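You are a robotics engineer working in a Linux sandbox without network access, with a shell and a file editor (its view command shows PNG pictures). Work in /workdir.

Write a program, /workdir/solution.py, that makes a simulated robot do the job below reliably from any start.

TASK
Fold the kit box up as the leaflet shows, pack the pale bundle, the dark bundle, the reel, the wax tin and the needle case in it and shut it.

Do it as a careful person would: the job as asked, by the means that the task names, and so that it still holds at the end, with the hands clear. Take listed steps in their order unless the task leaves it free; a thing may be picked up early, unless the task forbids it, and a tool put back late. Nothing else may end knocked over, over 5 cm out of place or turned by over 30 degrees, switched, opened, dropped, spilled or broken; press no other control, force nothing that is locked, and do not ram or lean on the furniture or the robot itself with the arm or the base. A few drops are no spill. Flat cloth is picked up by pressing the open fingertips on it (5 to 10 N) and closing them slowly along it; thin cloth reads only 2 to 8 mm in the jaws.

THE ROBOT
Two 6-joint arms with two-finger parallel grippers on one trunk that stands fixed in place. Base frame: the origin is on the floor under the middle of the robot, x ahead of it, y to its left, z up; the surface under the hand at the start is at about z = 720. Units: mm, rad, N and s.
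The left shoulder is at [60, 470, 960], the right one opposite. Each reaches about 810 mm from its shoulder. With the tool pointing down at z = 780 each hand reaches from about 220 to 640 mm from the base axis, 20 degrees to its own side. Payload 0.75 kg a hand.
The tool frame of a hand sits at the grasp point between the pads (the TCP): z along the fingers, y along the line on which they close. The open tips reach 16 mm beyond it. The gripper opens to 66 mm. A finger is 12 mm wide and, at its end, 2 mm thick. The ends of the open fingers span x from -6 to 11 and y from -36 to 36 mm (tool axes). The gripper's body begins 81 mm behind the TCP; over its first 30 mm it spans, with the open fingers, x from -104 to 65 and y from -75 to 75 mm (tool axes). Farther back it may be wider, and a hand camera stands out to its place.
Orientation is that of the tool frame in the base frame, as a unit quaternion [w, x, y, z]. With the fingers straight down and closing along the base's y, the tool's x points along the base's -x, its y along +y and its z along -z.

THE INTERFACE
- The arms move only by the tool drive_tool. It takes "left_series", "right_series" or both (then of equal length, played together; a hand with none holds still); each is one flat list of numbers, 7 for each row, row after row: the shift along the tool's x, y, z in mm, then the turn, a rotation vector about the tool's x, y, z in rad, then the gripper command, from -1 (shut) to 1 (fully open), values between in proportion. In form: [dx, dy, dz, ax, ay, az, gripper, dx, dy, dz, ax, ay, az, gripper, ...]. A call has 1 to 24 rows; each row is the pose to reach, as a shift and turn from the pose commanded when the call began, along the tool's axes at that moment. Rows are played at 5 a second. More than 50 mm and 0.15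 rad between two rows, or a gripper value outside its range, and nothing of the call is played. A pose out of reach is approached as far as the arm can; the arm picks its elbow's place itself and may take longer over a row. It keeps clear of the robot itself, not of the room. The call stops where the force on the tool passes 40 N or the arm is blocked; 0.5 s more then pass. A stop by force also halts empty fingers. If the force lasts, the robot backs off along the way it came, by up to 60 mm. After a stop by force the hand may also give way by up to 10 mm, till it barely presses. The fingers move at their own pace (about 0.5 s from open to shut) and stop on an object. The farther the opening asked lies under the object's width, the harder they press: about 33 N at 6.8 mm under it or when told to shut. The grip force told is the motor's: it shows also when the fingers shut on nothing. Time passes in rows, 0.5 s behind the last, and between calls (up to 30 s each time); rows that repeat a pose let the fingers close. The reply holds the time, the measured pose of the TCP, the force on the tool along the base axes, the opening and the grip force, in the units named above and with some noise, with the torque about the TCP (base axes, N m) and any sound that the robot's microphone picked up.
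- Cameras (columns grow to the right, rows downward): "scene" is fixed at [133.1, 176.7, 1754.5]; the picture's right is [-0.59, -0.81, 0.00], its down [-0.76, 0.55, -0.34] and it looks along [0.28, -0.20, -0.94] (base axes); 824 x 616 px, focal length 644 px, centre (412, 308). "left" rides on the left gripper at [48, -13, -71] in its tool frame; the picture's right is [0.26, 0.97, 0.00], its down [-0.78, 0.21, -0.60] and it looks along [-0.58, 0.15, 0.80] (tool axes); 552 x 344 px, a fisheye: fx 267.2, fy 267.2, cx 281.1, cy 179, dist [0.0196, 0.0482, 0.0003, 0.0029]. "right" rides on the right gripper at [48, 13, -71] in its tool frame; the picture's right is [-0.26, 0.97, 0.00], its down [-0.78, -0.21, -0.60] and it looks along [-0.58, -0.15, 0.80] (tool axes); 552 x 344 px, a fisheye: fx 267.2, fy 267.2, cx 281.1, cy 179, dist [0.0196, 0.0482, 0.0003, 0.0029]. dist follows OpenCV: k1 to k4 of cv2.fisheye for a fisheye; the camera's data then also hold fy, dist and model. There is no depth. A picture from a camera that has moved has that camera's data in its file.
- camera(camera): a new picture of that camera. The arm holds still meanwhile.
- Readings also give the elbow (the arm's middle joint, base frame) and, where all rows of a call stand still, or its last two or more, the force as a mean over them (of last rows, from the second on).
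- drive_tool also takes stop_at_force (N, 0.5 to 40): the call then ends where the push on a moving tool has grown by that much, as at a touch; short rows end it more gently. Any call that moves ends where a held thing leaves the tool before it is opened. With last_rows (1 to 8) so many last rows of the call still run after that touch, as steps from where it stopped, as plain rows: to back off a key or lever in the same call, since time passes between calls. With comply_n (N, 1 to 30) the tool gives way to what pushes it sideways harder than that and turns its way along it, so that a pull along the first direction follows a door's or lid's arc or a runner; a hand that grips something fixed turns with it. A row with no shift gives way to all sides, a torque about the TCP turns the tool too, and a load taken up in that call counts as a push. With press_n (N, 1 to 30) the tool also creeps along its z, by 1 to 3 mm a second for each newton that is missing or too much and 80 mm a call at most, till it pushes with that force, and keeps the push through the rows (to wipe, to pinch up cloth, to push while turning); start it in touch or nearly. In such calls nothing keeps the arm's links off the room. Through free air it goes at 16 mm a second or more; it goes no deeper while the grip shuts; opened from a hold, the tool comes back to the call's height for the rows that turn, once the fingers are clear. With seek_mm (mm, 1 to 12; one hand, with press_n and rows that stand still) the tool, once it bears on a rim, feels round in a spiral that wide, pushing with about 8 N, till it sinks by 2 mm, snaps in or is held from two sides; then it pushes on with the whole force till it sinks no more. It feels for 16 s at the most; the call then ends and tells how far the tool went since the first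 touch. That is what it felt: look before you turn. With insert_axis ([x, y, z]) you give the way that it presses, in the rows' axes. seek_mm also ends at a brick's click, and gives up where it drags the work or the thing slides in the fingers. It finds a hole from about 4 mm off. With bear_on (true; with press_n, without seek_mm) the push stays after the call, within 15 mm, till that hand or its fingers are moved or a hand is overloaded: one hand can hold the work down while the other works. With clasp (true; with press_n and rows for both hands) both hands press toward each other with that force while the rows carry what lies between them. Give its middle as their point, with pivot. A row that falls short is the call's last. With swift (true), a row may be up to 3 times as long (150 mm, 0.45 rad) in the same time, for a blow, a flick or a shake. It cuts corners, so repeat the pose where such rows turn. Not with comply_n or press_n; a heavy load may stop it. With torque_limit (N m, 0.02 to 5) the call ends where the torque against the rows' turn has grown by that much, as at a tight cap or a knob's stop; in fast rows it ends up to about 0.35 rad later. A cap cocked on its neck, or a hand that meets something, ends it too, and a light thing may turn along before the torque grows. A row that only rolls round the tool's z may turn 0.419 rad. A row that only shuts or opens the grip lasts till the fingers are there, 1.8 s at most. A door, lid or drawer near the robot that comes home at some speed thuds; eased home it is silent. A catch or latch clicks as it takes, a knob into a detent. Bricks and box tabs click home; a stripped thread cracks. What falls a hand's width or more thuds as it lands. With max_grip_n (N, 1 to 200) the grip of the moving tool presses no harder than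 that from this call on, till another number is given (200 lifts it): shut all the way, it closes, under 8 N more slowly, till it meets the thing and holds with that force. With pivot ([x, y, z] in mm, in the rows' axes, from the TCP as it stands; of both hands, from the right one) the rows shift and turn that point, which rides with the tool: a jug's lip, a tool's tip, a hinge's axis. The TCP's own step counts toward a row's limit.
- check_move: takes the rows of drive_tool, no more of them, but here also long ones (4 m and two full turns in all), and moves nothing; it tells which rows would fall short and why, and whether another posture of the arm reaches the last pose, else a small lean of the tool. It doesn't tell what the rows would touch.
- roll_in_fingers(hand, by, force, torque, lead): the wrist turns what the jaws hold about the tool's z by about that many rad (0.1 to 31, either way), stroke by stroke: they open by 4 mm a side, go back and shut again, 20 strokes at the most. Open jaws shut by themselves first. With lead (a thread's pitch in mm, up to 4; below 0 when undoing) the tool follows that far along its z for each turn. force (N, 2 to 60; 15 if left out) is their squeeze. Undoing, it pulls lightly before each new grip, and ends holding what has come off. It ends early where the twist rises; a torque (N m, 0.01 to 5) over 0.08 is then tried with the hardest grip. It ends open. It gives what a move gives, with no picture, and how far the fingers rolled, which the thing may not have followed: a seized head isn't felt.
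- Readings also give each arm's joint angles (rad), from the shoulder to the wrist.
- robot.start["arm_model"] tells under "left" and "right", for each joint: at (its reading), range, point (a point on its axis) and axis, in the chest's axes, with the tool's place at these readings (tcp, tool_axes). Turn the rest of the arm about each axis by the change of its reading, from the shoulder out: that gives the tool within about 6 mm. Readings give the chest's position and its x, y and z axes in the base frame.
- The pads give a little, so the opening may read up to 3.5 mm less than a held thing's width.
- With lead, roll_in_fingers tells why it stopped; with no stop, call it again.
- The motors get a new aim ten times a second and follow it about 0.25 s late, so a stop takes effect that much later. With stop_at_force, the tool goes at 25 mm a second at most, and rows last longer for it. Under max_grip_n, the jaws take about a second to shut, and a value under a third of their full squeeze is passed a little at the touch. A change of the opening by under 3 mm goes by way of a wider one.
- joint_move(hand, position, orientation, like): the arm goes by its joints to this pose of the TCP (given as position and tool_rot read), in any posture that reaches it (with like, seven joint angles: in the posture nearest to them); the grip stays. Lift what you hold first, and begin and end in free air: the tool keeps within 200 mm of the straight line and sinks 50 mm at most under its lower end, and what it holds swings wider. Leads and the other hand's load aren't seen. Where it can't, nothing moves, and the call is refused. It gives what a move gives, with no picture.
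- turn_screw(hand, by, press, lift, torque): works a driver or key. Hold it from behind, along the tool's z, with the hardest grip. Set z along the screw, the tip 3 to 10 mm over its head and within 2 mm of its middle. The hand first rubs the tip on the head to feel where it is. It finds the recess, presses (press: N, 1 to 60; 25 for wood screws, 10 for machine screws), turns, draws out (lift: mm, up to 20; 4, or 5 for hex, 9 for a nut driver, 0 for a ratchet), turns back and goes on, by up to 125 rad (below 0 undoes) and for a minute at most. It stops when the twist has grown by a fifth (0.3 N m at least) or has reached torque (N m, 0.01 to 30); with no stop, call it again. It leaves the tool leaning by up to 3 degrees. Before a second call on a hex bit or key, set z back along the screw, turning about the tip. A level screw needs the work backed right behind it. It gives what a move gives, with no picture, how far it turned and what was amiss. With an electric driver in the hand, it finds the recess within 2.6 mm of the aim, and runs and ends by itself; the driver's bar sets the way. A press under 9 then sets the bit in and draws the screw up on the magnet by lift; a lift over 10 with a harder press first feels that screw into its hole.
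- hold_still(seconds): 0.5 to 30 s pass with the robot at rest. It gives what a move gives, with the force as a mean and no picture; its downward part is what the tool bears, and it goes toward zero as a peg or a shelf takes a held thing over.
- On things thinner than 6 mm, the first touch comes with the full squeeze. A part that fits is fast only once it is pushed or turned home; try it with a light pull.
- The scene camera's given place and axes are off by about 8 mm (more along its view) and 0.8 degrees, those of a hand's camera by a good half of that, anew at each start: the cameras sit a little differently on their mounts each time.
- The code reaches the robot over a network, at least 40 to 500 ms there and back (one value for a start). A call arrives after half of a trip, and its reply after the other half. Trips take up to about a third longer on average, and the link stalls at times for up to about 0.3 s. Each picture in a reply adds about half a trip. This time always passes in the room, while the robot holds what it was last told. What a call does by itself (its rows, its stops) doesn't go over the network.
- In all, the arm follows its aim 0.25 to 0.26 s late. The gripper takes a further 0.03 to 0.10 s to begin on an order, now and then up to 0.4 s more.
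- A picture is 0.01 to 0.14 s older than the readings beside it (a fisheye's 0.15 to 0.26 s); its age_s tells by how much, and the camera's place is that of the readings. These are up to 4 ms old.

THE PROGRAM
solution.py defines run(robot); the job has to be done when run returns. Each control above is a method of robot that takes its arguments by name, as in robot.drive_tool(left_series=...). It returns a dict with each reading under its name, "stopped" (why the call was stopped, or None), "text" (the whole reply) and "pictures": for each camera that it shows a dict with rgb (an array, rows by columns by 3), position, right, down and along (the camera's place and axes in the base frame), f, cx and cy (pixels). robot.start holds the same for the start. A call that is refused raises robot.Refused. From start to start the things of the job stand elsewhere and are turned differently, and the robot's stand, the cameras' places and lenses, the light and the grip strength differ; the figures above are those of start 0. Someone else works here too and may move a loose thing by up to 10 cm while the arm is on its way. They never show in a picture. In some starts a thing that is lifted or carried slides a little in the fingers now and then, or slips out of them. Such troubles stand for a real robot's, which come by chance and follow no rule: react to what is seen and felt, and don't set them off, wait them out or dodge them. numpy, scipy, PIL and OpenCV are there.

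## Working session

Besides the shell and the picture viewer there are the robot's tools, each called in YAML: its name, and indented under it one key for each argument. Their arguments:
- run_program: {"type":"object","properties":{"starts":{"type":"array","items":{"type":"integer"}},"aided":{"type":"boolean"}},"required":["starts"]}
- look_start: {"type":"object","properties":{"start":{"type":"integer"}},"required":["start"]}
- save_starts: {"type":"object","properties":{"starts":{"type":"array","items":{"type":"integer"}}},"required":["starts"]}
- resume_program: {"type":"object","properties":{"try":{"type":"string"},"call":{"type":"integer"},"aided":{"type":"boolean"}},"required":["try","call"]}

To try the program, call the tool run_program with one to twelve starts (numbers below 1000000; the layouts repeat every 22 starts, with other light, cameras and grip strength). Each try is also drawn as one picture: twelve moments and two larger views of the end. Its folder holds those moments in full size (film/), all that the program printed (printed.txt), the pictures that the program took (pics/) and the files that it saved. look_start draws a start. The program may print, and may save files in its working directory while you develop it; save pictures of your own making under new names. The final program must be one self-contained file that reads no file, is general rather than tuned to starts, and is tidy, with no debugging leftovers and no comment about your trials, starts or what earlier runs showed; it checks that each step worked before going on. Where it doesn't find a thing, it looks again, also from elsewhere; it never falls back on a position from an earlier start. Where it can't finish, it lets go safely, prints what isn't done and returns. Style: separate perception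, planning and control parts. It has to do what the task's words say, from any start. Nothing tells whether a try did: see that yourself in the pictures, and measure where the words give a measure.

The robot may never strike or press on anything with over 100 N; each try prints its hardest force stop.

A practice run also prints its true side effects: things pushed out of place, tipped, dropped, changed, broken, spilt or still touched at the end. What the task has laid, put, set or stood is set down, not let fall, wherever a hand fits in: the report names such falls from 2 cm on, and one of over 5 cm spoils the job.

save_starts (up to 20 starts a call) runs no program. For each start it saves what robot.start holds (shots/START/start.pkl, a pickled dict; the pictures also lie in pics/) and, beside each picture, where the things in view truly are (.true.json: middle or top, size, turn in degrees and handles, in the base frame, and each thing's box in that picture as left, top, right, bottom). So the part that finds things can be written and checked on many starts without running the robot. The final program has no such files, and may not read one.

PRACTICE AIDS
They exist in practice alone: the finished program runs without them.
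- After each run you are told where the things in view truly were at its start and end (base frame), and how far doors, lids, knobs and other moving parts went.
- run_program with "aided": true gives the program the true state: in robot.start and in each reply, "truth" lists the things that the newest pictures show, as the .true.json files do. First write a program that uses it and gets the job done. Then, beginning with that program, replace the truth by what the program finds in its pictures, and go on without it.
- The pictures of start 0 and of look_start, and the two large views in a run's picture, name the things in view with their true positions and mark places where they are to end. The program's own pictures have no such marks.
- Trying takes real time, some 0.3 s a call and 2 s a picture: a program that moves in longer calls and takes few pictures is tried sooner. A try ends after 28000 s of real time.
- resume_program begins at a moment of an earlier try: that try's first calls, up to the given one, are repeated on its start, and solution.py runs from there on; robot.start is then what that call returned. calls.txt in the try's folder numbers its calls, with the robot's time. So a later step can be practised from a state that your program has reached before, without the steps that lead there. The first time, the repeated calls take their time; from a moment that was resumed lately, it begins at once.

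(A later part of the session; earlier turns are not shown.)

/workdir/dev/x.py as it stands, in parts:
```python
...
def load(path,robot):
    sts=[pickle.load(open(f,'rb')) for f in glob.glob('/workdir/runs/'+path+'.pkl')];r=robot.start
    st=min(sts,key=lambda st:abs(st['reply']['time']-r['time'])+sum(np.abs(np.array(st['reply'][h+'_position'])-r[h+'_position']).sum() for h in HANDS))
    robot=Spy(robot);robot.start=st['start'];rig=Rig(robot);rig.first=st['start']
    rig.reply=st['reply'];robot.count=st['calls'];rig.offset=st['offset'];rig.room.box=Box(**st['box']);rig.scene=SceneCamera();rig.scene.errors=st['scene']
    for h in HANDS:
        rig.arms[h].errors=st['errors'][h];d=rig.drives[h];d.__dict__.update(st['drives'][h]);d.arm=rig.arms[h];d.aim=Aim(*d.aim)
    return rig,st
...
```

```bash
cd /workdir; cat src/80_fold.py
```

```text
# ======================================================================================
# Control: folding
# ======================================================================================

class Folder:
    """Works the card with both hands."""

    HOLD, DRAG = 22.0, 12.0

    def __init__(self, rig):
        self.rig = rig

    @property
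    def box(self):
        return self.rig.room.box

    @property
    def front_hand(self):
        return "right" if abs(wrap(self.box.place[2])) < 90 else "left"

    @property
    def lid_hand(self):
        return other(self.front_hand)

    def press(self, hand, step, force):
        """Come down to a step, shut the fingers and stand them on the card."""
        rig = self.rig
        rig.approach(hand, step.tool, step.opening)
        if step.opening:
            rig.move(hand, Step(raised(step.tool, 4), pace=4), *[Step(raised(step.tool, 4), opening=0.0)] * 4, max_grip_n=200)
        rig.move(hand, Step(step.tool, -2 * EZ, pace=4), Step(step.tool, -9 * EZ))
        rig.accept(hand)
        rig.move(hand, Step(raised(rig.tool(hand), -0.3), -force * EZ))

    def on_card(self, hand, x, y):
        return pressing_poses(self.rig.arms[hand], self.box.point(x, y, THICK))

    def drag(self, place, spots=(-40, 200)):
        """Slide the card over the table under a finger of each hand."""
        rig, hands = self.rig, (self.front_hand, self.lid_hand)
        for hand, y in zip(hands, spots):
            self.press(hand, easiest_step(rig.arms[hand], rig.room, self.on_card(hand, 0, y), rig.body(other(hand))), self.DRAG)
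        start = self.box.place.copy()
        change = np.r_[place[:2] - start[:2], wrap(place[2] - start[2])]
        count = 2 + int((np.linalg.norm(change[:2]) + 3.5 * abs(change[2])) / 10)
        aims = {}
        for hand in hands:
            held = inverse(on_table(start)) @ rig.goal(hand)
            tools = [on_table(start + change * share) @ held for share in np.linspace(0, 1, count)]
            aims[hand] = [Aim(rig.arms[hand].joints_for(b), 0.0, 4 * unit(carry(b, TIP) - carry(a, TIP)) - self.DRAG * EZ)
                          for a, b in zip(tools, tools[1:])]
        rig.play(aims)
        for _ in range(4):
            lags = {hand: rig.lag(hand) * (1, 1, 0) for hand in hands}
            if max(np.linalg.norm(lag) for lag in lags.values()) < 5:
                break
            rig.play({hand: [rig.drives[hand].aim._replace(push=rig.drives[hand].aim.push - 0.3 * lag)] * 2
                      for hand, lag in lags.items()})
        rig.play({hand: rig.line(hand, Step(raised(rig.tool(hand), 6), pace=6), Step(raised(rig.tool(hand), 70)))
                  for hand in hands})
        self.box.place[:] = place

    def stroke(self, hand, *steps, **options):
        """Move one hand while the other, which holds the card down, leans against its push."""
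        aims, held = self.rig.line(hand, *steps), self.rig.drives[other(hand)].aim
        counter = [held._replace(push=-0.5 * goal.push * (1, 1, 0) - self.HOLD * EZ) for goal in aims]
        return self.rig.play({hand: aims, other(hand): counter}, **options)

    def follow(self, hand, steps, stages, tag=''):
        """Play a stroke in stages, pushing harder or less hard by how far the hand trails or leads."""
        correction = np.zeros(3)
        for stage in np.array_split(np.arange(len(steps)), stages):
            self.stroke(hand, *[steps[k]._replace(push=steps[k].push + correction) for k in stage])
            self.note(f'{tag} {stage[-1]}', hand)
            correction = np.clip(correction - vec(0.25, 0.25, 0.8) * self.rig.lag(hand), vec(-4, -4, -8), 4)

    def team_up(self, hand, plan, holds, styles=STYLES):
        """Bring one hand over the start of its stroke and the other to one of the holds; gives the stroke's style."""
        rig, arm, holder = self.rig, self.rig.arms[hand], self.rig.arms[other(hand)]
        style = easiest(arm, rig.room, plan, styles)
        for _ in range(2):
            steps = plan(style)
            swept = stroke_body(arm, steps + [step._replace(tool=raised(step.tool, 60)) for step in steps[-1:]])
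            hold = easiest_step(holder, rig.room, holds, swept)
            style = easiest(arm, rig.room, plan, styles, stroke_body(holder, [hold._replace(opening=0.0)]))
        self.tell(style, np.degrees(np.arccos(-hold.tool[2, 2])).round())
        self.press(other(hand), hold, self.HOLD)
        rig.approach(hand, plan(style)[0].tool, plan(style)[0].opening)
        return style

    def let_go(self, hand, opening=None):
        rig, holder = self.rig, other(hand)
        rig.rise(hand, 60)
        self.measure(hand, "floor")
        rig.retire(hand)
        if opening:
            rig.move(holder, *[Step(raised(rig.tool(holder), 2), opening=opening)] * 3)
        rig.rise(holder, 70)
        self.measure(holder, "floor")
        rig.retire(holder)

    def catch_edge(self, hand, style, crease, edge, steps):
        """Slide the outer pad over the table against an edge that lies flat, and carry that along the steps."""
        rig, touch = self.rig, hook_step(style, crease, edge, 0, 0)
        rig.move(hand, hook_step(style, crease, edge, 6, 0, -4 * EZ), hook_step(style, crease, edge, 6, 0, -11 * EZ),
                 max_grip_n=200)
        self.note('down', hand)
        for shove in (8, 10, 12, 14, 16):
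            rig.accept(hand)
            self.stroke(hand, Step(shifted(rig.tool(hand), -1.5 * crease.out), -shove * crease.out - 6 * EZ))
            self.note('shove', hand)
            if (rig.tool(hand) - touch.tool)[:3, 3] @ crease.out < 1.0:
                break
        offset = carry(rig.tool(hand), TIP) - carry(touch.tool, TIP)
        self.tell('offset', offset @ crease.out, offset[2])
        rig.accept(hand)
        self.stroke(hand, *[step._replace(tool=shifted(step.tool, offset)) for step in steps])
        self.note('lifted', hand)
        over = hook_step(style, crease, edge, 10, 30)
        self.stroke(hand, Step(raised(rig.goal(hand), 5), pace=12), over._replace(pace=12))

    def sweep(self, hand, crease, angle, holds, wait=0):
        """Lift a panel by its edge and carry it over to this angle, the other hand holding its neighbour down."""
        edge = crease.at(crease.rest, crease.reach)
        height = max(2, edge[2] - TABLE - 14)
        style = self.team_up(hand, lambda style: [hook_step(style, crease, edge, 6, height)] + [
            sweep_step(style, crease, value) for value in (70, 110, angle)], holds)
        for _ in range(4):
            if crease.rest < 10:
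                self.catch_edge(hand, style, crease, crease.at(crease.rest, crease.reach), lift_steps(style, crease, PRELOAD))
                crease.rest = self.measure(hand, crease.name)
        if crease.rest >= 10:
            self.rig.move(hand, hook_step(style, crease, edge, 6, height))
            self.follow(hand, [sweep_step(style, crease, value) for value in [*np.linspace(crease.rest, angle, 12), *[angle] * 3]], 5)
            for _ in range(wait):
                self.rig.robot.hold_still(seconds=20)
                self.note('held', hand)
            crease.rest = crease.rest_after(angle)
            back = [sweep_step(style, crease, value) for value in np.linspace(angle, crease.rest - 10, 5)[1:]]
            self.stroke(hand, *[step._replace(pace=10) for step in back[:-1]], back[-1]._replace(push=NO_PUSH))
        self.let_go(hand)

    def fold_ear(self, name, overfold):
        """One hand clamps the side wall, the other folds its ear."""
        side, back = PANELS[name].parent, name[0] == "back ear"
        hand, clamped = self.lid_hand if back else self.front_hand, self.box.folded({side: CLAMPED})
        holds = [step for y in (0, 14, 28) for step in clamping_poses(
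            Crease(self.box, side), self.box.point(side[1] * SIDE_X, -y if back else y, THICK))]
        self.rig.room.spared = [ear for ear in EARS if ear != name and abs(self.box.folds[ear]) > 12]
        style = self.team_up(hand, lambda style: sum(ear_steps(style, clamped, name, overfold)[:2], []), holds)
        self.rig.room.spared = ()
        circle, squeeze, retreat = ear_steps(style, clamped, name, overfold)
        self.note('clamped', hand)
        self.follow(hand, circle, 3)
        self.stroke(hand, *squeeze, squeeze[-1], max_grip_n=200)
        self.note('squeezed', hand)
        self.stroke(hand, *retreat)
        self.let_go(hand, 44.0)

    def lift_lid(self, holds):
        rig, hand = self.rig, self.lid_hand
        style = self.team_up(hand, lambda style: flap_steps(style, self.box), holds)
        over, around, grip, *steps = flap_steps(style, self.box)
        rig.move(hand, over, around, *[grip] * 4, max_grip_n=200)
        self.note('gripped', hand)
        self.follow(hand, steps, 3)
        self.stroke(hand, *steps[-2:-5:-1])
        self.note('lowered', hand)
        self.stroke(hand, *[steps[-4]._replace(opening=50.0)] * 3)
        self.let_go(hand)

    def raise_chain(self, hand, chain, holds):
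        crease = Crease(self.box, chain.names[0])
        style = self.team_up(hand, lambda style: [hook_step(style, crease, chain_point(self.box, chain), 6, 2)]
                             + chain_rise_steps(style, self.box, chain), holds)
        for _ in range(3):
            if chain_point(self.box, chain)[2] < TABLE + 10:
                self.catch_edge(hand, style, crease, chain_point(self.box, chain), chain_lift_steps(style, self.box, chain))
                self.measure(hand, chain.names[0])
        edge = chain_point(self.box, chain)
        if edge[2] >= TABLE + 10:
            height = max(2, edge[2] - TABLE - 16)
            self.rig.move(hand, hook_step(style, crease, edge, 10, height + 25), hook_step(style, crease, edge, 6, height))
            steps = chain_rise_steps(style, self.box, chain)
            self.follow(hand, steps, 3)
            self.stroke(hand, *[step._replace(push=NO_PUSH) for step in steps[-2:-6:-1]])
        self.let_go(hand)

    def roll_over(self):
        rig, hand, box = self.rig, self.front_hand, self.box
        style = self.team_up(hand, lambda style: roll_up_steps(style, box) + roll_down_steps(style, box, 40),
                             self.on_card(other(hand), 0, 45))
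        self.follow(hand, roll_up_steps(style, box), 3)
        radius = 39.5 + rig.lag(hand) @ box.way(0, sind(66), cosd(66))
        self.follow(hand, roll_down_steps(style, box, radius), 6)
        for step in roll_home_steps(style, box):
            self.stroke(hand, step, step)
            self.note('home', hand)
        rig.accept(hand)
        self.stroke(hand, Step(shifted(rig.tool(hand), self.box.way(0, 8)), pace=3))
        self.note('off', hand)
        self.let_go(hand)

    def seat_tabs(self):
        rig, hand = self.rig, self.front_hand
        self.press(hand, easiest_step(rig.arms[hand], rig.room, ridge_poses(self.box)), 12)
        self.note('ridge', hand)
        for force in (18, 24):
            rig.move(hand, *[Step(rig.goal(hand), -force * EZ)] * 2)
            self.note('ridge', hand)
        rig.rise(hand)
        rig.retire(hand)

    def shut_lid(self):
        rig, hand, holder, box = self.rig, self.lid_hand, self.front_hand, self.box
        arm, helper = rig.arms[hand], rig.arms[holder]

        def plan(style):
            return raising_steps(style, box) + [lid_step(style, box, (90, 80))]

        style = easiest(arm, rig.room, plan, SHUTTING_STYLES)
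        for _ in range(2):
            tuck = easiest_step(helper, rig.room, tucking_poses(box), stroke_body(arm, plan(style)[-1:]))
            style = easiest(arm, rig.room, plan, SHUTTING_STYLES, stroke_body(helper, [tuck]))
        hold = max(ridge_poses(box, 40), key=lambda step: np.trace(step.tool[:3, :3].T @ tuck.tool[:3, :3]))
        steps = raising_steps(style, box)
        self.tell(style, tuck.tool[:3, :3])
        self.press(holder, hold, 18)
        rig.approach(hand, shifted(steps[0].tool, box.way(0, 50)), 0.0, 30, 0)
        rig.move(hand, *steps)
        self.note('raised', hand)
        rig.move(holder, Step(shifted(rig.tool(holder), box.way(0, -3, 6)), pace=6), Step(shifted(hold.tool, box.way(0, -45, 10))))
        rig.move(hand, lid_step(style, box, (90, 62)), lid_step(style, box, (90, 70)))
        self.note('lid', hand)
        rig.move(holder, Step(shifted(tuck.tool, box.way(0, -42, 4))))
        rig.settle(holder)
        for gap, force in ((24, 1), (16, 2), (8, 3), (0, 4)):
            rig.play({hand: rig.line(hand, lid_step(style, box, (90, 70), 1.5 + force)),
                      holder: rig.line(holder, Step(shifted(tuck.tool, box.way(0, -gap, 4)), box.way(0, force), pace=5))})
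            self.note('tuck', holder)
        rig.move(holder, Step(tuck.tool, box.way(0, 4, -10), pace=3))
        self.note('stand', holder)
        for lid in (75, 80):
            rig.move(hand, lid_step(style, box, (90, lid), 5))
            self.note('lid', hand)
        rig.move(holder, Step(shifted(rig.tool(holder), box.way(0, -6, 5)), pace=5), Step(shifted(rig.tool(holder), box.way(0, -70, 30))))
        for lid, force in ((85, 5), (90, 6), (90, 12)):
            rig.move(hand, *[lid_step(style, box, (90, lid), force)] * 2)
            self.note('home', hand)
        for height in (4, 12, 30):
            rig.move(hand, Step(raised(lid_step(style, box, (90, 90)).tool, height), pace=4))
            self.note('off', hand)
        rig.rise(hand, 60)
        rig.retire(hand)
        rig.retire(holder)
```

```bash
cd /workdir; cat dev/x.py; cat dev/e15.py dev/e18.py dev/e13.py; cat dev/dry.py dev/off.py
```

```text
# ---- experiment helpers ----
import pickle, time, os, glob
np.set_printoptions(precision=1,suppress=True,linewidth=200)
LOG=open('log.txt','w')
def log(*a):
    print(*a,file=LOG);LOG.flush()
FLAT={'left back ear':(-107.1,111.8),'back wall':(0,112.2),'left side':(-107.2,0),'front wall':(0,-112.2),'wall top':(0,-141.2),'inner wall':(0,-169.6),'right front ear':(107.1,-112.3),'left lid wing':(-96.9,222.7),'lid':(0,219.3),'left front ear':(-107.1,-112.3),'right back ear':(107.1,111.8),'right lid wing':(96.9,222.7),'lid flap':(0,321.6),'right side':(107.2,0),'':(0,0)}
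NAMES={'left side':('side',-1),'right side':('side',1),'front wall':'front','wall top':'ridge','inner wall':'inner','back wall':'back','lid':'lid','lid flap':'flap','left front ear':('front ear',-1),'right front ear':('front ear',1),'left back ear':('back ear',-1),'right back ear':('back ear',1),'left lid wing':('wing',-1),'right lid wing':('wing',1),'':'floor'}
def truthbox(T,old=None):
    "Box from a truth dict (true frame); folds not listed are kept from old"
    folds=dict(old.folds) if old else {}
    folds.update({NAMES[n[8:]]:t['now'] for n,t in T.items() if n.startswith('kit box') and 'now' in t})
    F=Box((0,0,0),folds).frames();a=[];b=[]
    for n,t in T.items():
        if n.startswith('kit box') and n[8:] in FLAT:
            k=NAMES[n[8:]];seen={NAMES[m[8:]] for m in T if m.startswith('kit box') and m[8:] in NAMES}|{'floor'};p=k;ok=True
            while p: ok&=p in seen or abs(folds.get(p,0))<1;p=PANELS[p].parent
            if ok: a.append(carry(F[k],vec(*FLAT[n[8:]],1.25))[:2]);b.append(t['centre'][:2])
    if len(a)<4: return Box(vec(*T['kit box']['centre'][:2],T['kit box']['yaw']),folds)
    a=np.array(a);b=np.array(b);a0=a-a.mean(0);b0=b-b.mean(0)
    y=np.degrees(np.arctan2((a0[:,0]*b0[:,1]-a0[:,1]*b0[:,0]).sum(),(a0*b0).sum()))
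    return Box(np.r_[b.mean(0)-turn(EZ,y)[:2,:2]@a.mean(0),y],folds)
def truthplace(T): return truthbox(T).place
def short(k): return k if isinstance(k,str) else ''.join(w[0] for w in k[0].split())+'LR'[k[1]>0]
def folds(b,only=None): return ' '.join(f'{short(k)}={v:.0f}' for k,v in b.folds.items() if abs(v)>1.5 and (only is None or abs(v-only.folds[k])>1))
def truth(rig,cams=('scene',),wait=True):
    T={}
    for c in cams:
        rig.view=rig.look(c) if wait else View(c,rig.robot.camera(camera=c)['pictures'][c]);T.update({t['name']:t for t in rig.robot.last.get('truth',[])})
    return T
def see(rig,tag='',cams=('scene','left','right')):
    "truth into the calibrated frame"
    T=truth(rig,cams);b=truthbox(T,rig.room.box);tp=b.place.copy()
    b.place=np.r_[carry(rig.offset,vec(*tp[:2],0))[:2],tp[2]+np.degrees(rotation_vector(rig.offset[:3,:3])[2])];rig.room.box=b
    log('##',tag,'t=%d'%rig.reply['time'],'call',rig.robot.count,b.place,folds(b));return T
def show(rig,h,tag=''):
    F=on_table(rig.room.box.place);p=carry(inverse(F),carry(rig.tool(h),TIP));o=other(h)
    log(f'  {tag:8s}',h[0],p,'lag',rig.lag(h)@F[:3,:3],'F',(np.array(rig.reply[h+'_ft_force'])@F[:3,:3]).round().astype(int),'w',rig.width(h),*(['| holder',rig.lag(o)@F[:3,:3]] if rig.drives[o].aim.push[2]<-1 else []),end if (end:=peek(rig,h)) else '')
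PEEK=True
def peek(rig,h):
    if not PEEK: return
    T=truth(rig,HANDS if PEEK==2 else (h,),False);b=rig.room.box
    s=' '.join(f"{short(NAMES[n[8:]])}={t['now']:.0f}" for n,t in T.items() if n.startswith('kit box') and 'now' in t and abs(t['now']-b.folds[NAMES[n[8:]]])>2)
    k=T.get('kit box');return f"#{rig.robot.count} {s}"+(f" tilt {k['tilt']}" if k and k['tilt'] else '')
Folder.tell=lambda self,*a:log('  ',*a)
Folder.note=lambda self,tag,h:show(self.rig,h,tag)
def save(name,rig,**more):
    st=dict(errors={h:a.errors for h,a in rig.arms.items()},mount={h:a.mount for h,a in rig.arms.items()},drives={h:{**d.__dict__,'arm':None,'aim':tuple(d.aim)} for h,d in rig.drives.items()},
        reply={k:v for k,v in rig.reply.items() if k not in('pictures','truth')},start={k:v for k,v in rig.first.items() if k!='truth'},calls=rig.robot.count,offset=rig.offset,box=rig.room.box.__dict__,scene=rig.scene.errors,**more)
    st['start']['pictures']={c:{**p,'rgb':None} for c,p in st['start']['pictures'].items()}
    pickle.dump(st,open(name+'.pkl','wb'));log('saved',name,'after call',rig.robot.count)
class Spy:
    def __init__(s,r): s.r=r;s.count=0;s.start=r.start;s.Refused=r.Refused
    def __getattr__(s,n):
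        f=getattr(s.r,n)
        def g(**k):
            s.count+=1;s.last=r=f(**k)
            odd=[l for l in r['text'].split('\n') if l and not l.startswith(('stops so far','time','left_','right_','chest','left joints','right joints'))]
            if odd and n!='camera': log('   !!',s.count,n,str(odd)[:170])
            return r
        return g
def load(path,robot):
    sts=[pickle.load(open(f,'rb')) for f in glob.glob('/workdir/runs/'+path+'.pkl')];r=robot.start
    st=min(sts,key=lambda st:abs(st['reply']['time']-r['time'])+sum(np.abs(np.array(st['reply'][h+'_position'])-r[h+'_position']).sum() for h in HANDS))
    robot=Spy(robot);robot.start=st['start'];rig=Rig(robot);rig.first=st['start']
    rig.reply=st['reply'];robot.count=st['calls'];rig.offset=st['offset'];rig.room.box=Box(**st['box']);rig.scene=SceneCamera();rig.scene.errors=st['scene']
    for h in HANDS:
        rig.arms[h].errors=st['errors'][h];d=rig.drives[h];d.__dict__.update(st['drives'][h]);d.arm=rig.arms[h];d.aim=Aim(*d.aim)
    return rig,st
def reload(path,robot,calls):
    "a saved state at another moment"
    rig,st=load(path,robot);rig.reply=robot.start;rig.robot.count=calls;rig.key=''
    for h in HANDS:
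        d=rig.drives[h];d.aim=d.aim._replace(opening=rig.width(h));d.lose_track(rig.joints(h),reported_pose(rig.reply,h));rig.anchor(h)
    see(rig,'resumed');return rig
def begin(robot):
    "anchor, retire, and calibrate or load the stored calibration"
    robot=Spy(robot);rig=Rig(robot);rig.first=robot.start;rig.scene=SceneCamera()
    rig.key=key='%d_%d'%tuple(np.round(robot.start['pictures']['scene']['position'][:2]))
    for h in HANDS: rig.anchor(h)
    rig.play({h:rig.swing(h,[resting_posture(rig.arms[h])],OPEN) for h in HANDS})
    if os.path.exists(f'/workdir/cal/{key}.pkl'):
        st=pickle.load(open(f'/workdir/cal/{key}.pkl','rb'));rig.offset=st['offset'];rig.scene.errors=st['scene']
        for h in HANDS: rig.arms[h].errors=st['errors'][h];rig.drives[h].trim=st['drives'][h]['trim']
        see(rig,'start',('scene',));return rig
    box=rig.room.box=truthbox(truth(rig));t0=box.place.copy()
    cal=Calibration({**rig.arms,'scene':rig.scene},box);cal.add(rig.view)
    for h in HANDS:
        for q in calibration_postures(rig.arms[h],box,rig.joints(h)):
            rig.travel(h,q);rig.drives[h].learn(rig.joints(h),.3);cal.add(rig.look(h))
        rig.retire(h)
    log('cal',[int(v) for v in cal.finish().values()],box.place,t0);rig.offset=on_table(box.place)@inverse(on_table(t0))
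    save('cal_'+key,rig);return rig

Folder.measure=lambda self,h,name:(see(self.rig,'measure',(h,)),self.box.folds[name])[1]
_play=Rig.play;DATA=open('data.pkl','wb')
def play_logged(self,aims,**o):
    ok=_play(self,aims,**o)
    if ok:
        for h in aims:
            d=self.drives[h];q=self.joints(h)
            pickle.dump((self.robot.count,h,self.arms[h].solve(d.command,q),q,d.aim.joints,d.aim.push,d.sense,self.reply[h+'_ft_force'],self.reply[h+'_moment']),DATA)
        DATA.flush()
    return ok
Rig.play=play_logged
def guess(rig,name,v):
    if rig.key=='dry': rig.room.box.folds[name]=v
def run(robot):
    if robot: rig,st=load('032_*/s4',robot);rig.key=''
    else: rig=begin(robot);rig.room.box=Box((400,0,0),{('side',-1):90,('side',1):90,**dict.fromkeys(EARS,90),'front':90,'ridge':90,'inner':90})
    f=Folder(rig);WALLS=['front','ridge',('side',-1),('side',1)]+EARS
    rig.room.spared=WALLS
    f.drag(vec(*eval(os.environ.get("TO","(400,-65,0)"))),(15,200));rig.retire('right');rig.retire('left');see(rig,'dragged');save('s5',rig)
    for name in(('wing',-1),('wing',1),'flap'):
        s=name[1] if name!='flap' else 0
        rig.room.spared=WALLS+[w for w in(('wing',-1),('wing',1)) if w!=name and f.box.folds[w]>20]
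        c=Crease(f.box,name);c.origin=c.origin+f.box.way(0,-12*abs(s))
        f.sweep('left',c,163 if s else 168,[h for x in((-25*s,-50*s) if s else (0,)) for y in((190,) if s else (160,185)) for h in f.on_card('right',x,y)],0);guess(rig,name,90);see(rig,'wing',('scene',))
    rig.room.spared=WALLS
    save('s6',rig)
    if min(f.box.folds[n] for n in (('wing',-1),('wing',1),'flap'))<70: return
    holds=[h for y in(0,25) for h in f.on_card('right',0,y)]
    f.lift_lid(holds);guess(rig,'back',11);guess(rig,'lid',3);see(rig,'lifted')
    f.raise_chain('left',BACK,holds);guess(rig,'back',50);guess(rig,'lid',9);see(rig,'lid up');save('s7',rig)
    if f.box.folds['back']<30: return
    rig.room.spared=[]
    f.shut_lid();see(rig,'shut');save('s8',rig)
def run(robot):
    global PEEK
    if robot: rig=reload('033_*/s6',robot,722);rig.room.box.folds['flap']=0
    else: rig=begin(robot);rig.room.box=Box((391,-68,-2),{('side',-1):90,('side',1):90,**dict.fromkeys(EARS,90),'front':90,'ridge':90,'inner':90,('wing',-1):90,('wing',1):90})
    f=Folder(rig);WALLS=['front','ridge',('side',-1),('side',1)]+EARS
    rig.room.spared=WALLS+[('wing',-1),('wing',1)]
    f.sweep('left',Crease(f.box,'flap'),103,[h for y in(160,185) for h in f.on_card('right',0,y)],0);guess(rig,'flap',55);see(rig,'flap',('scene',));save('s6',rig)
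    if f.box.folds['flap']<40: return
    rig.room.spared=WALLS
    f.lift_lid([h for y in(-40,-20,0) for h in f.on_card('right',0,y)]);guess(rig,'back',25);guess(rig,'lid',1);see(rig,'lifted');save('s7',rig)
    if f.box.folds['back']<10: return
    rig.room.spared=[];PEEK=2
    f.shut_lid();see(rig,'shut');save('s9',rig)
    if robot: rig.robot.hold_still(seconds=30);see(rig,'later')
def guess(rig,name,v):
    if rig.key=='dry': rig.room.box.folds[name]=v
def crease(f,name,dx=0,dy=0):
    c=Crease(f.box,name);c.origin=c.origin+f.box.way(dx,dy);return c
def run(robot):
    if robot: rig,st=load('020_*/s1',robot);rig.key=''
    else: rig=begin(robot);rig.room.box=Box((390,0,0),{('side',-1):74,('side',1):76})
    f=Folder(rig)
    for s,angle,wait in((-1,140,2),(1,160,0),(-1,160,0)):
        if f.box.folds['side',s]<84:
            f.sweep('right',crease(f,('side',s),0,-30),angle,f.on_card('left',-45*s,15),wait if robot else 0);see(rig,'side',('scene',))
    for s in SIGNS:
        guess(rig,('side',s),87);guess(rig,('front ear',s),-34);guess(rig,('back ear',s),-34)
    save('s1',rig)
    for end in('front ear','back ear'):
        for s in SIGNS:
            f.fold_ear((end,s),160);guess(rig,(end,s),90)
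    see(rig,'ears',('scene',));save('s2',rig)
    if min(f.box.folds['front ear',s] for s in SIGNS)<60: return
    f.raise_front()
    for n,v in(('front',45),('ridge',15),('inner',3)): guess(rig,n,v)
    see(rig,'front',('scene',));save('s3',rig)
    if f.box.folds['front']<30: return
    f.roll_over();see(rig,'end');save('s4',rig)
# dry run: python3 dev/dry.py e11 ; follows the aims exactly and reports margins
import sys,json
exec(open('/workdir/dev/load.py').read())
exec(open('/workdir/dev/x.py').read().replace("data.pkl","/dev/null").replace("open('log.txt','w')","__import__('sys').stdout"))
class R: count=0;Refused=Exception
W={};rows=[0,0]
def play(self,aims,**o):
    n=max(map(len,aims.values()));rows[0]+=n;rows[1]+=1
    for k in range(n):
        for h,s in aims.items():
            d=self.drives[h];c=d.command;d.command=d.advance(s[min(k,len(s)-1)]);st=inverse(c)@d.command
            W['step']=max(W.get('step',0),np.linalg.norm(st[:3,3])/50,np.linalg.norm(rotation_vector(st[:3,:3]))/.15)
        for h in aims:
            b=self.body(h);a=self.arms[h];q=self.drives[h].aim.joints;m=np.minimum(q-a.LOW,a.HIGH-q)
            for key,v in (('margin'+h[0],(round(float(m.min()),2),int(m.argmin()))),('hands',round(gap_between(b,self.body(other(h))).min())),('room'+h[0],round(self.room.clearance(b[36:]).min()))):
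                W[key]=min(W.get(key,v),v)
    return True
Rig.play=play;Rig.joints=lambda s,h:s.drives[h].aim.joints;Rig.width=lambda s,h:s.drives[h].aim.opening or 55.
def report(tag):
    print(f'{tag:12s}',{k:(round(float(v),2) if k=='step' else v) for k,v in W.items()},'t=%d'%(rows[0]*.2+rows[1]*.75));W.clear()
Folder.note=lambda s,t,h:report('  '+t) if '-v' in sys.argv else None
def begin(robot):
    r=R();r.start=pickle.load(open('/workdir/shots/15/start.pkl','rb'));rig=Rig(r);rig.room.box=Box(eval(os.environ.get('PLACE','(423,-22,-12)')));rig.key='dry'
    for h in HANDS:
        d=rig.drives[h];d.aim=d.aim._replace(joints=resting_posture(rig.arms[h]));d.command=d.advance(d.aim);d.known=True
    return rig
def see(rig,tag='',cams=()): report(tag);return {}
def save(*a,**k): pass
DRY=True
def measure(s,h,n):
    if n!='floor': s.box.folds[n]=16
    return 16
Folder.measure=measure
for e in sys.argv[1].split(','): exec(open(f'/workdir/dev/{e}.py').read())
run(None)
exec(open('/workdir/dev/load.py').read())
exec(open('/workdir/dev/x.py').read().replace("open('log.txt','w')","__import__('sys').stdout").replace('data.pkl','/dev/null'))
import glob
def picture(f):
    p=json.load(open(f[:-3]+'json'));p['rgb']=cv2.imread(f)[...,::-1].copy();return p
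def view_of(f): return View(f[:-4].split('_')[-1],picture(f))
def state(path):
    st=pickle.load(open(glob.glob('/workdir/runs/'+path+'.pkl')[0],'rb'))
    class R: start=st['reply'];Refused=Exception
    rig,st=load(path,R);rig.cameras={**rig.arms,'scene':rig.scene};return rig,st
def eye_of(rig,v): return rig.cameras[v.camera].true_camera(v.reported)[0]
```

```bash
cd /workdir; ls runs | tail -8; ls runs/039_start13 runs/039_start13/pics | head -60; cat shots/13/pics/000_scene.true.json | head -c 2500; cat dev/leaf.py; cat dev/load.py; ls tmp
```

```text
032_start13
033_start13
034_start13
035_start13
036_start13
037_start13
038_start13
039_start13
runs/039_start13:
calls.txt
data.pkl
film
film.png
log.txt
pics
printed.txt
s9.pkl
solution.py

runs/039_start13/pics:
886_right.json
886_right.png
902_left.json
902_left.png
903_right.json
903_right.png
906_left.json
906_left.png
907_right.json
907_right.png
911_left.json
911_left.png
912_right.json
912_right.png
914_left.json
914_left.png
915_right.json
915_right.png
917_left.json
917_left.png
918_right.json
918_right.png
920_left.json
920_left.png
921_right.json
921_right.png
923_left.json
923_left.png
924_right.json
924_right.png
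926_left.json
926_left.png
927_right.json
927_right.png
929_left.json
929_left.png
930_right.json
930_right.png
933_left.json
933_left.png
934_right.json
934_right.png
937_left.json
937_left.png
938_right.json
938_right.png
940_left.json
940_left.png
{"time_s": 0.0, "things": [{"name": "kit box", "centre": [479.0, -29.0, 721.0], "size": [163.0, 173.0, 3.0], "yaw": 11.0, "tilt": 0, "foot_top_z": [720.0, 723.0], "box": [358, 233, 473, 336]}, {"name": "pale bundle", "centre": [573.0, 300.0, 732.0], "size": [25.0, 51.0, 25.0], "yaw": -73.0, "tilt": 0, "foot_top_z": [720.0, 745.0], "box": [220, 214, 241, 247]}, {"name": "kit box inside", "top": [479.0, -27.0, 723.0], "size": [136.0, 136.0], "yaw": 11.0}, {"name": "dark bundle", "centre": [463.0, 393.0, 732.0], "size": [25.0, 51.0, 25.0], "yaw": -102.0, "tilt": 0, "foot_top_z": [720.0, 745.0], "box": [158, 271, 184, 300]}, {"name": "reel", "centre": [625.0, -388.0, 732.0], "size": [48.0, 48.0, 24.0], "yaw": 42.0, "tilt": 0, "foot_top_z": [720.0, 744.0]}, {"name": "wax tin", "centre": [649.0, -262.0, 730.0], "size": [46.0, 46.0, 21.0], "yaw": -130.0, "tilt": 0, "foot_top_z": [720.0, 741.0], "box": [532, 182, 559, 209]}, {"name": "needle case", "centre": [340.0, -301.0, 729.0], "size": [75.0, 22.0, 18.0], "yaw": -179.0, "tilt": 0, "foot_top_z": [720.0, 738.0], "box": [567, 338, 584, 383]}, {"name": "kit box inner wall", "centre": [512.0, -195.0, 721.0], "handles": [[515.0, -212.0, 721.0]], "moves": "turns", "axis": [-0.98, -0.19, 0.0], "pivot": [507.0, -171.0, 721.0], "now": -0.0, "shut_open": [90.0, 0.0], "box": [486, 226, 533, 311]}, {"name": "kit box wall top", "centre": [506.0, -168.0, 721.0], "moves": "turns", "axis": [-0.98, -0.19, 0.0], "pivot": [506.0, -164.0, 721.0], "now": -0.0, "shut_open": [90.0, 0.0], "box": [483, 229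, 505, 312]}, {"name": "kit box left front ear", "centre": [396.0, -160.0, 721.0], "handles": [[410.0, -180.0, 721.0]], "moves": "turns", "axis": [-0.98, -0.19, 0.0], "pivot": [390.0, -131.0, 721.0], "now": -0.0, "shut_open": [90.0, 0.0], "box": [471, 314, 510, 346]}, {"name": "kit box front wall", "centre": [501.0, -139.0, 721.0], "moves": "turns", "axis": [-0.98, -0.19, 0.0], "pivot": [496.0, -114.0, 721.0], "now": -0.0, "shut_open": [90.0, 0.0], "box": [454, 228, 502, 319]}, {"name": "kit box left back ear", "centre": [353.0, 60.0, 721.0], "handles": [[359.0, 84.0, 721.0]], "moves": "turns", "axis": [0.98, 0.19, 0.0], "pivot": [358.0, 32.0, 721.0], "now": 0.0, "shut_open": [90.0, 0.0], "box": [342, 337, 380, 367]}, {"name": "kit box left lid wing", "centre": [342.0, 171.0, 721.0], "handles": [[325.0, 180.0, 721.0]], "moves": "turns", "axis": [-0.19, 0.98, 0.0], "pivot": [362.0, 172.0, 721.0], "now": 0.0, "shut_open": [90.0, 0.0], "exec(open('dev/off.py').read())
ims=[]
for s in range(22):
    p=picture(f'shots/{s}/pics/000_scene.png');v=View('scene',p)
    y,x=np.meshgrid(np.arange(700,-700,-4.),np.arange(1000,150,-4.));P=np.stack([x,y,0*x+720],-1)
    im=cv2.convertScaleAbs(v.sample(v.rgb,v.project(v.reported,P)),alpha=1.3)[...,::-1].copy()
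    for X in(600,700,800): im[(1000-X)//4,::4]=(0,255,0)
    for Y in(-400,-200,0,200,400): im[::4,(700-Y)//4]=(0,255,0)
    cv2.putText(im,str(s),(4,14),0,.5,(0,255,255));ims.append(im)
ims+=[0*im]*2
cv2.imwrite('tmp/a.png',np.vstack([np.hstack(ims[i:i+4]) for i in range(0,24,4)]))
import glob
for _f in sorted(glob.glob('/workdir/src/*.py')): exec(compile(open(_f).read(),_f,'exec'))
import pickle,time,json
np.set_printoptions(precision=2,suppress=True,linewidth=200)
a.png
all0.png
all1.png
b.png
cal.pkl
d1.txt
d2.txt
leaf.png
mosaic.npy
o.png
ortho39.png
ortho9.png
```

View /workdir/start0/pics/000_scene.png

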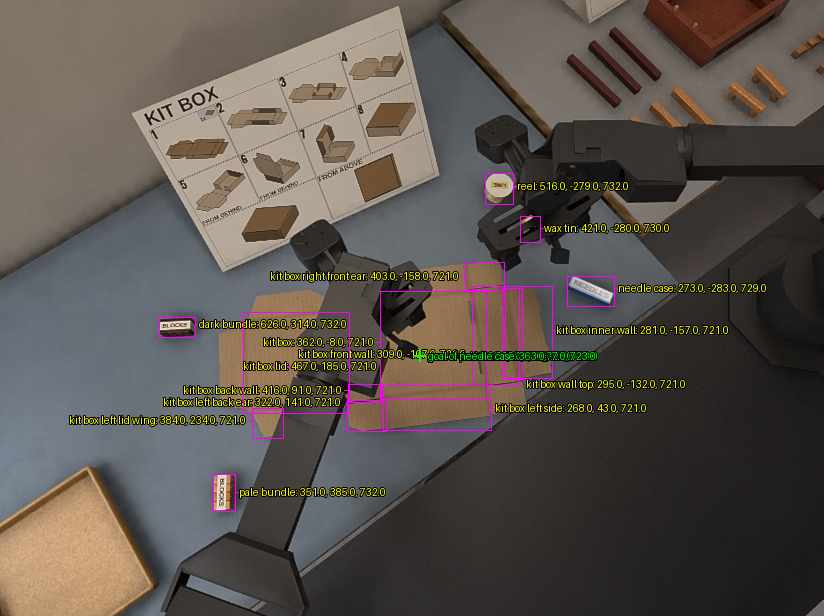

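```bash
cd /workdir; cat > dev/lay.py <<'E'
exec(open('dev/off.py').read())
for s in range(22):
    T={}
    for f in glob.glob(f'shots/{s}/pics/*.true.json'):
        T.update({t['name']:t for t in json.load(open(f))['things']})
    b=T['kit box']
    print(s,'box',[int(v) for v in b['centre'][:2]],int(b['yaw']),*[f"{n[0]}:{[int(v) for v in T[n]['centre'][:2]]+[int(T[n]['yaw'])]}" if n in T else n[0]+':?' for n in('pale bundle','dark bundle','reel','wax tin','needle case')],[n for n in T if not n.startswith('kit') and n not in('pale bundle','dark bundle','reel','wax tin','needle case')])
E
python3 dev/lay.py; python3 dev/leaf.py
```

```text
0 box [362, -8] -29 p:[351, 385, 58] d:[626, 314, 147] r:[516, -279, 50] w:[421, -280, 0] n:[273, -283, -152] []
1 box [451, 12] 11 p:[573, 304, 118] d:[318, 384, -92] r:[598, -308, -92] w:[469, -248, 159] n:[255, -249, 124] []
2 box [466, 5] 14 p:[586, 388, 92] d:[398, 317, 19] r:[643, -360, -128] w:[414, -312, 114] n:[548, -272, -120] []
3 box [433, -83] 22 p:[619, 282, 9] d:[509, 382, 40] r:[548, -314, -133] w:[424, -406, 172] n:[599, -400, -158] []
4 box [475, -142] 18 p:[536, 361, 136] d:[561, 293, -104] r:[427, -455, 63] w:[617, -456, -81] n:[324, -326, 21] []
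5 box [475, -52] 24 p:[389, 328, 11] d:[582, 304, -165] r:[395, -303, -8] w:[578, -300, 66] n:[624, -420, -153] []
6 box [446, 14] -1 p:[539, 468, 154] d:[367, 518, -161] r:[308, -202, -124] w:[625, -162, -117] n:[397, -245, 159] []
7 box [447, -69] 5 p:[726, 309, 5] d:[612, 300, 97] r:[710, -340, 141] w:[363, -347, -54] n:[579, -380, -164] []
8 box [409, 28] 28 p:[406, 515, 154] d:[456, 402, 76] r:[312, -204, 7] w:[556, -225, 81] n:[424, -249, -127] []
9 box [353, -118] -9 p:[599, 337, -78] d:[566, 121, -5] r:[579, -467, 12] w:[577, -384, -7] n:[416, -492, -44] ['gift tray']
10 box [455, -10] 22 p:[590, 184, 34] d:[572, 327, -18] r:[695, -396, 131] w:[375, -395, -15] n:[537, -303, -127] []
11 box [384, -204] 15 p:[672, 260, 154] d:[674, 152, 51] r:[601, -469, -61] w:[552, -379, 15] n:[485, -468, 104] []
12 box [459, -46] -7 p:[339, 330, -134] d:[512, 343, 125] r:[617, -240, 106] w:[440, -348, -41] n:[711, -336, -16] ['pale slat', 'notched bearer']
13 box [479, -29] 11 p:[573, 300, -73] d:[463, 393, -102] r:[625, -388, 42] w:[649, -262, -130] n:[340, -301, -179] []
14 box [382, 19] -12 p:[553, 502, -164] d:[305, 445, 53] r:[526, -275, 86] w:[336, -232, 107] n:[420, -246, -31] []
15 box [423, -22] -12 p:[467, 399, -169] d:[532, 443, -21] r:[463, -301, -7] w:[310, -220, 170] n:[333, -311, -82] []
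16 box [454, -114] 17 p:[310, 391, 64] d:[574, 374, -117] r:[307, -324, 60] w:[498, -309, 14] n:[385, -348, -117] []
17 box [417, -19] 147 p:[469, 228, -74] d:[461, 298, 136] r:[475, -337, -74] w:[694, -339, -137] n:[584, -345, -53] []
18 box [465, -100] -3 p:[586, 299, -19] d:[437, 289, -81] r:[645, -357, -29] w:[450, -421, -131] n:[368, -326, -17] []
19 box [460, -165] 15 p:[346, 221, 169] d:[506, 198, -105] r:[749, -333, -77] w:[444, -417, 30] n:[310, -334, -74] []
20 box [424, -121] 26 p:[628, 285, -25] d:[485, 248, -174] r:[401, -381, 156] w:[292, -435, 83] n:[386, -477, -121] []
21 box [377, -32] -33 p:[453, 420, -15] d:[671, 232, 173] r:[603, -393, 139] w:[327, -293, 161] n:[267, -392, -69] []
```

View /workdir/tmp/a.png

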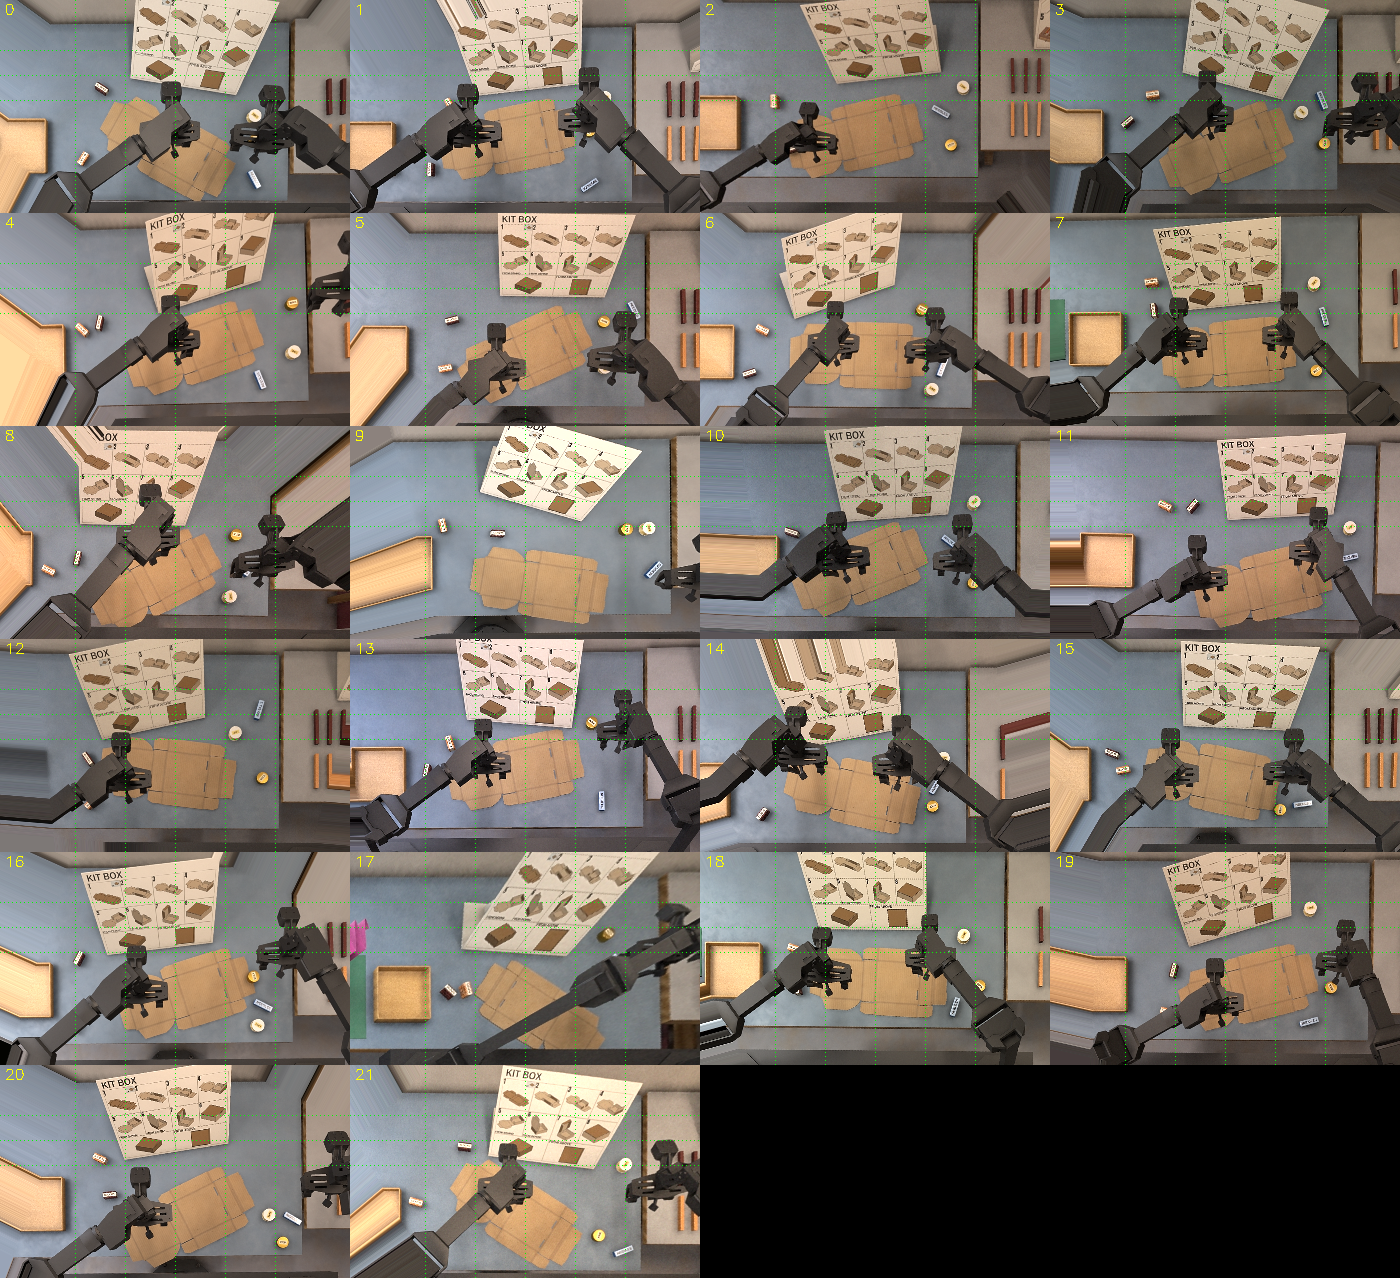

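```bash
cd /workdir; for r in runs/02[0-9]* runs/03*; do echo $r; grep '!!' $r/log.txt | cut -c1-200 | head -8; done; cat runs/039_start13/log.txt | cut -c1-190
```

```text
runs/020_start13
runs/020_start15
   !! 237 drive_tool ['stopped in row 7 (left hand): the force on the tool passed its limit at 40 N (the readings are from after the stop); the commanded pose is now the measured one']
runs/020_start18
runs/020_start7
runs/021_start13
   !! 290 drive_tool ['stopped in row 2 (left hand): the force on the tool passed its limit at 40 N (the readings are from after the stop); the commanded pose is now the measured one']
runs/022_start13
   !! 292 drive_tool ['stopped in row 6 (right hand): the force on the tool passed its limit at 40 N (the readings are from after the stop); the commanded pose is now the measured one']
runs/023_start13
   !! 425 drive_tool ['stopped in row 2 (right hand): the force on the tool passed its limit at 40 N (the readings are from after the stop); the commanded pose is now the measured one']
runs/024_start13
runs/025_start13
runs/026_start13
   !! 510 drive_tool ['stopped in row 4 (right hand): the held thing left the tool; the commanded pose is now the measured one']
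   !! 560 drive_tool ['stopped in row 3 (right hand): the force on the tool passed its limit at 40 N (the readings are from after the stop); the commanded pose is now the measured one']
runs/027_start13
   !! 514 drive_tool ['stopped in row 4 (right hand): the held thing left the tool; the commanded pose is now the measured one']
   !! 520 drive_tool ['left hand out of reach, approached as far as the arm can: row 3 (row 3: the arm would meet the other arm; short by 21.0 mm and 0.035 rad)']
   !! 521 drive_tool ['left hand out of reach, approached as far as the arm can: row 1 (row 1: the arm would meet the other arm; short by 7.0 mm and 0.0 rad)']
   !! 522 drive_tool ['left hand out of reach, approached as far as the arm can: row 3 (row 3: the arm would meet the other arm; short by 6.0 mm and 0.0 rad)']
   !! 523 drive_tool ['left hand out of reach, approached as far as the arm can: row 2 (row 2: the arm would meet the other arm; short by 16.0 mm and 0.035 rad)']
   !! 525 drive_tool ['right hand out of reach, approached as far as the arm can: row 1 (row 1: the arm would meet the other arm; short by 5.0 mm and 0.017 rad)']
   !! 528 drive_tool ['right hand out of reach, approached as far as the arm can: row 1 (row 1: the arm would meet the other arm; short by 5.0 mm and 0.017 rad)']
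   !! 531 drive_tool ['right hand out of reach, approached as far as the arm can: row 1 (row 1: the arm would meet the other arm; short by 9.0 mm and 0.017 rad)']
runs/028_start13
runs/029_start13
   !! 511 drive_tool ['stopped in row 4 (right hand): the force on the tool passed its limit at 40 N (the readings are from after the stop); the commanded pose is now the measured one']
runs/030_start13
runs/031_start13
runs/032_start13
   !! 552 drive_tool ['heard: click, click']
runs/033_start13
runs/034_start13
runs/035_start13
runs/036_start13
runs/037_start13
runs/038_start13
runs/039_start13
   (0, 45) [[ 0.   1.  -0.2]
 [ 0.9  0.   0.4]
 [ 0.4 -0.2 -0.9]]
  raised   l [ -2.8  19.9 103. ] lag [-2.8 -0.3 -1.1] F [-7  8  4] w 0.0 | holder [1.  0.7 0. ] #839 lid=53 back=90
  lid      l [-3.3  8.7 82.1] lag [-3.3  0.4 -1.1] F [-8 10  3] w 0.0 #843 lid=70 back=90
  tuck     r [   1.6 -104.9   60.1] lag [ 1.6 -1.6  0.6] F [-7 -5  1] w 0.0 | holder [-2.4  0.7 -1.6] #848 lid=70 flap=54 back=90
  tuck     r [   3.4 -102.2   58.3] lag [ 3.4 -6.9 -1.2] F [ -7 -11   0] w 0.0 | holder [-1.5  0.6 -1.2] #851 lid=70 flap=59 back=90
  tuck     r [  4.9 -96.9  56. ] lag [ 4.9 -9.6 -3.5] F [ -7 -13  -2] w 0.0 | holder [-0.6  0.7  0. ] #854 lid=68 flap=70 back=90
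  tuck     r [  5.8 -88.   56.5] lag [ 5.8 -8.7 -3. ] F [ -6 -12  -3] w 0.0 | holder [ 0.7 -0.2  3.3] #857 lid=66 flap=87 back=90
  stand    r [  5.  -83.5  54.9] lag [ 5.  -4.2 -0.6] F [ 1 -7 14] w 0.0 | holder [ 0.7 -0.3  3. ] #860 lid=66 flap=94 back=90
  lid      l [ 0.8  6.3 79.4] lag [0.8 0.3 2.9] F [-5  9  8] w 0.0 | holder [ 5.4 -3.5 -0.3] #863 flap=94 lid=82 back=87
  lid      l [-2.6  5.7 63.5] lag [-2.6  1.4 -6.1] F [-8  9  5] w 0.0 | holder [ 3.1 -0.3 -0.3] #866 lid=88 flap=91 back=87
  home     l [-2.9  5.2 55.6] lag [-2.9  2.1 -7. ] F [-9 10  4] w 0.0 #870 lid=93 back=88 flap=87 beL=90
  home     l [-2.4  2.1 52.5] lag [-2.4 -0.4 -3.1] F [-10  11   9] w 0.0 #873 lid=92 back=90 flap=88
  home     l [-2.3  2.1 52.3] lag [-2.3 -0.4 -3.2] F [ 1 -2 14] w 0.0 #876 lid=92 back=90 flap=88
  off      l [-1.7  1.8 58.4] lag [-1.7 -0.7 -1.1] F [ 7 -7 -6] w 0.0 #879 lid=95 back=88 flap=85
  off      l [-1.8  1.2 67.9] lag [-1.8 -1.4  0.4] F [ 8 -9 -6] w 0.0 #882 lid=95 back=88 flap=85
  off      l [-3.   2.8 81.7] lag [-3.   0.2 -3.8] F [ 1 -2 -6] w 0.0 #885 lid=95 back=88
## shut t=1238 call 893 [391.7 -70.6  -1. ] front=89 ridge=90 inner=89 back=19 lid=95 flap=85 sL=91 feL=90 beL=92 wL=89 sR=89 feR=90 beR=89 wR=89
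saved s9 after call 893
## later t=1272 call 899 [391.7 -70.6  -1. ] front=89 ridge=90 inner=89 back=19 lid=95 flap=85 sL=91 feL=90 beL=92 wL=89 sR=89 feR=90 beR=89 wR=89
```

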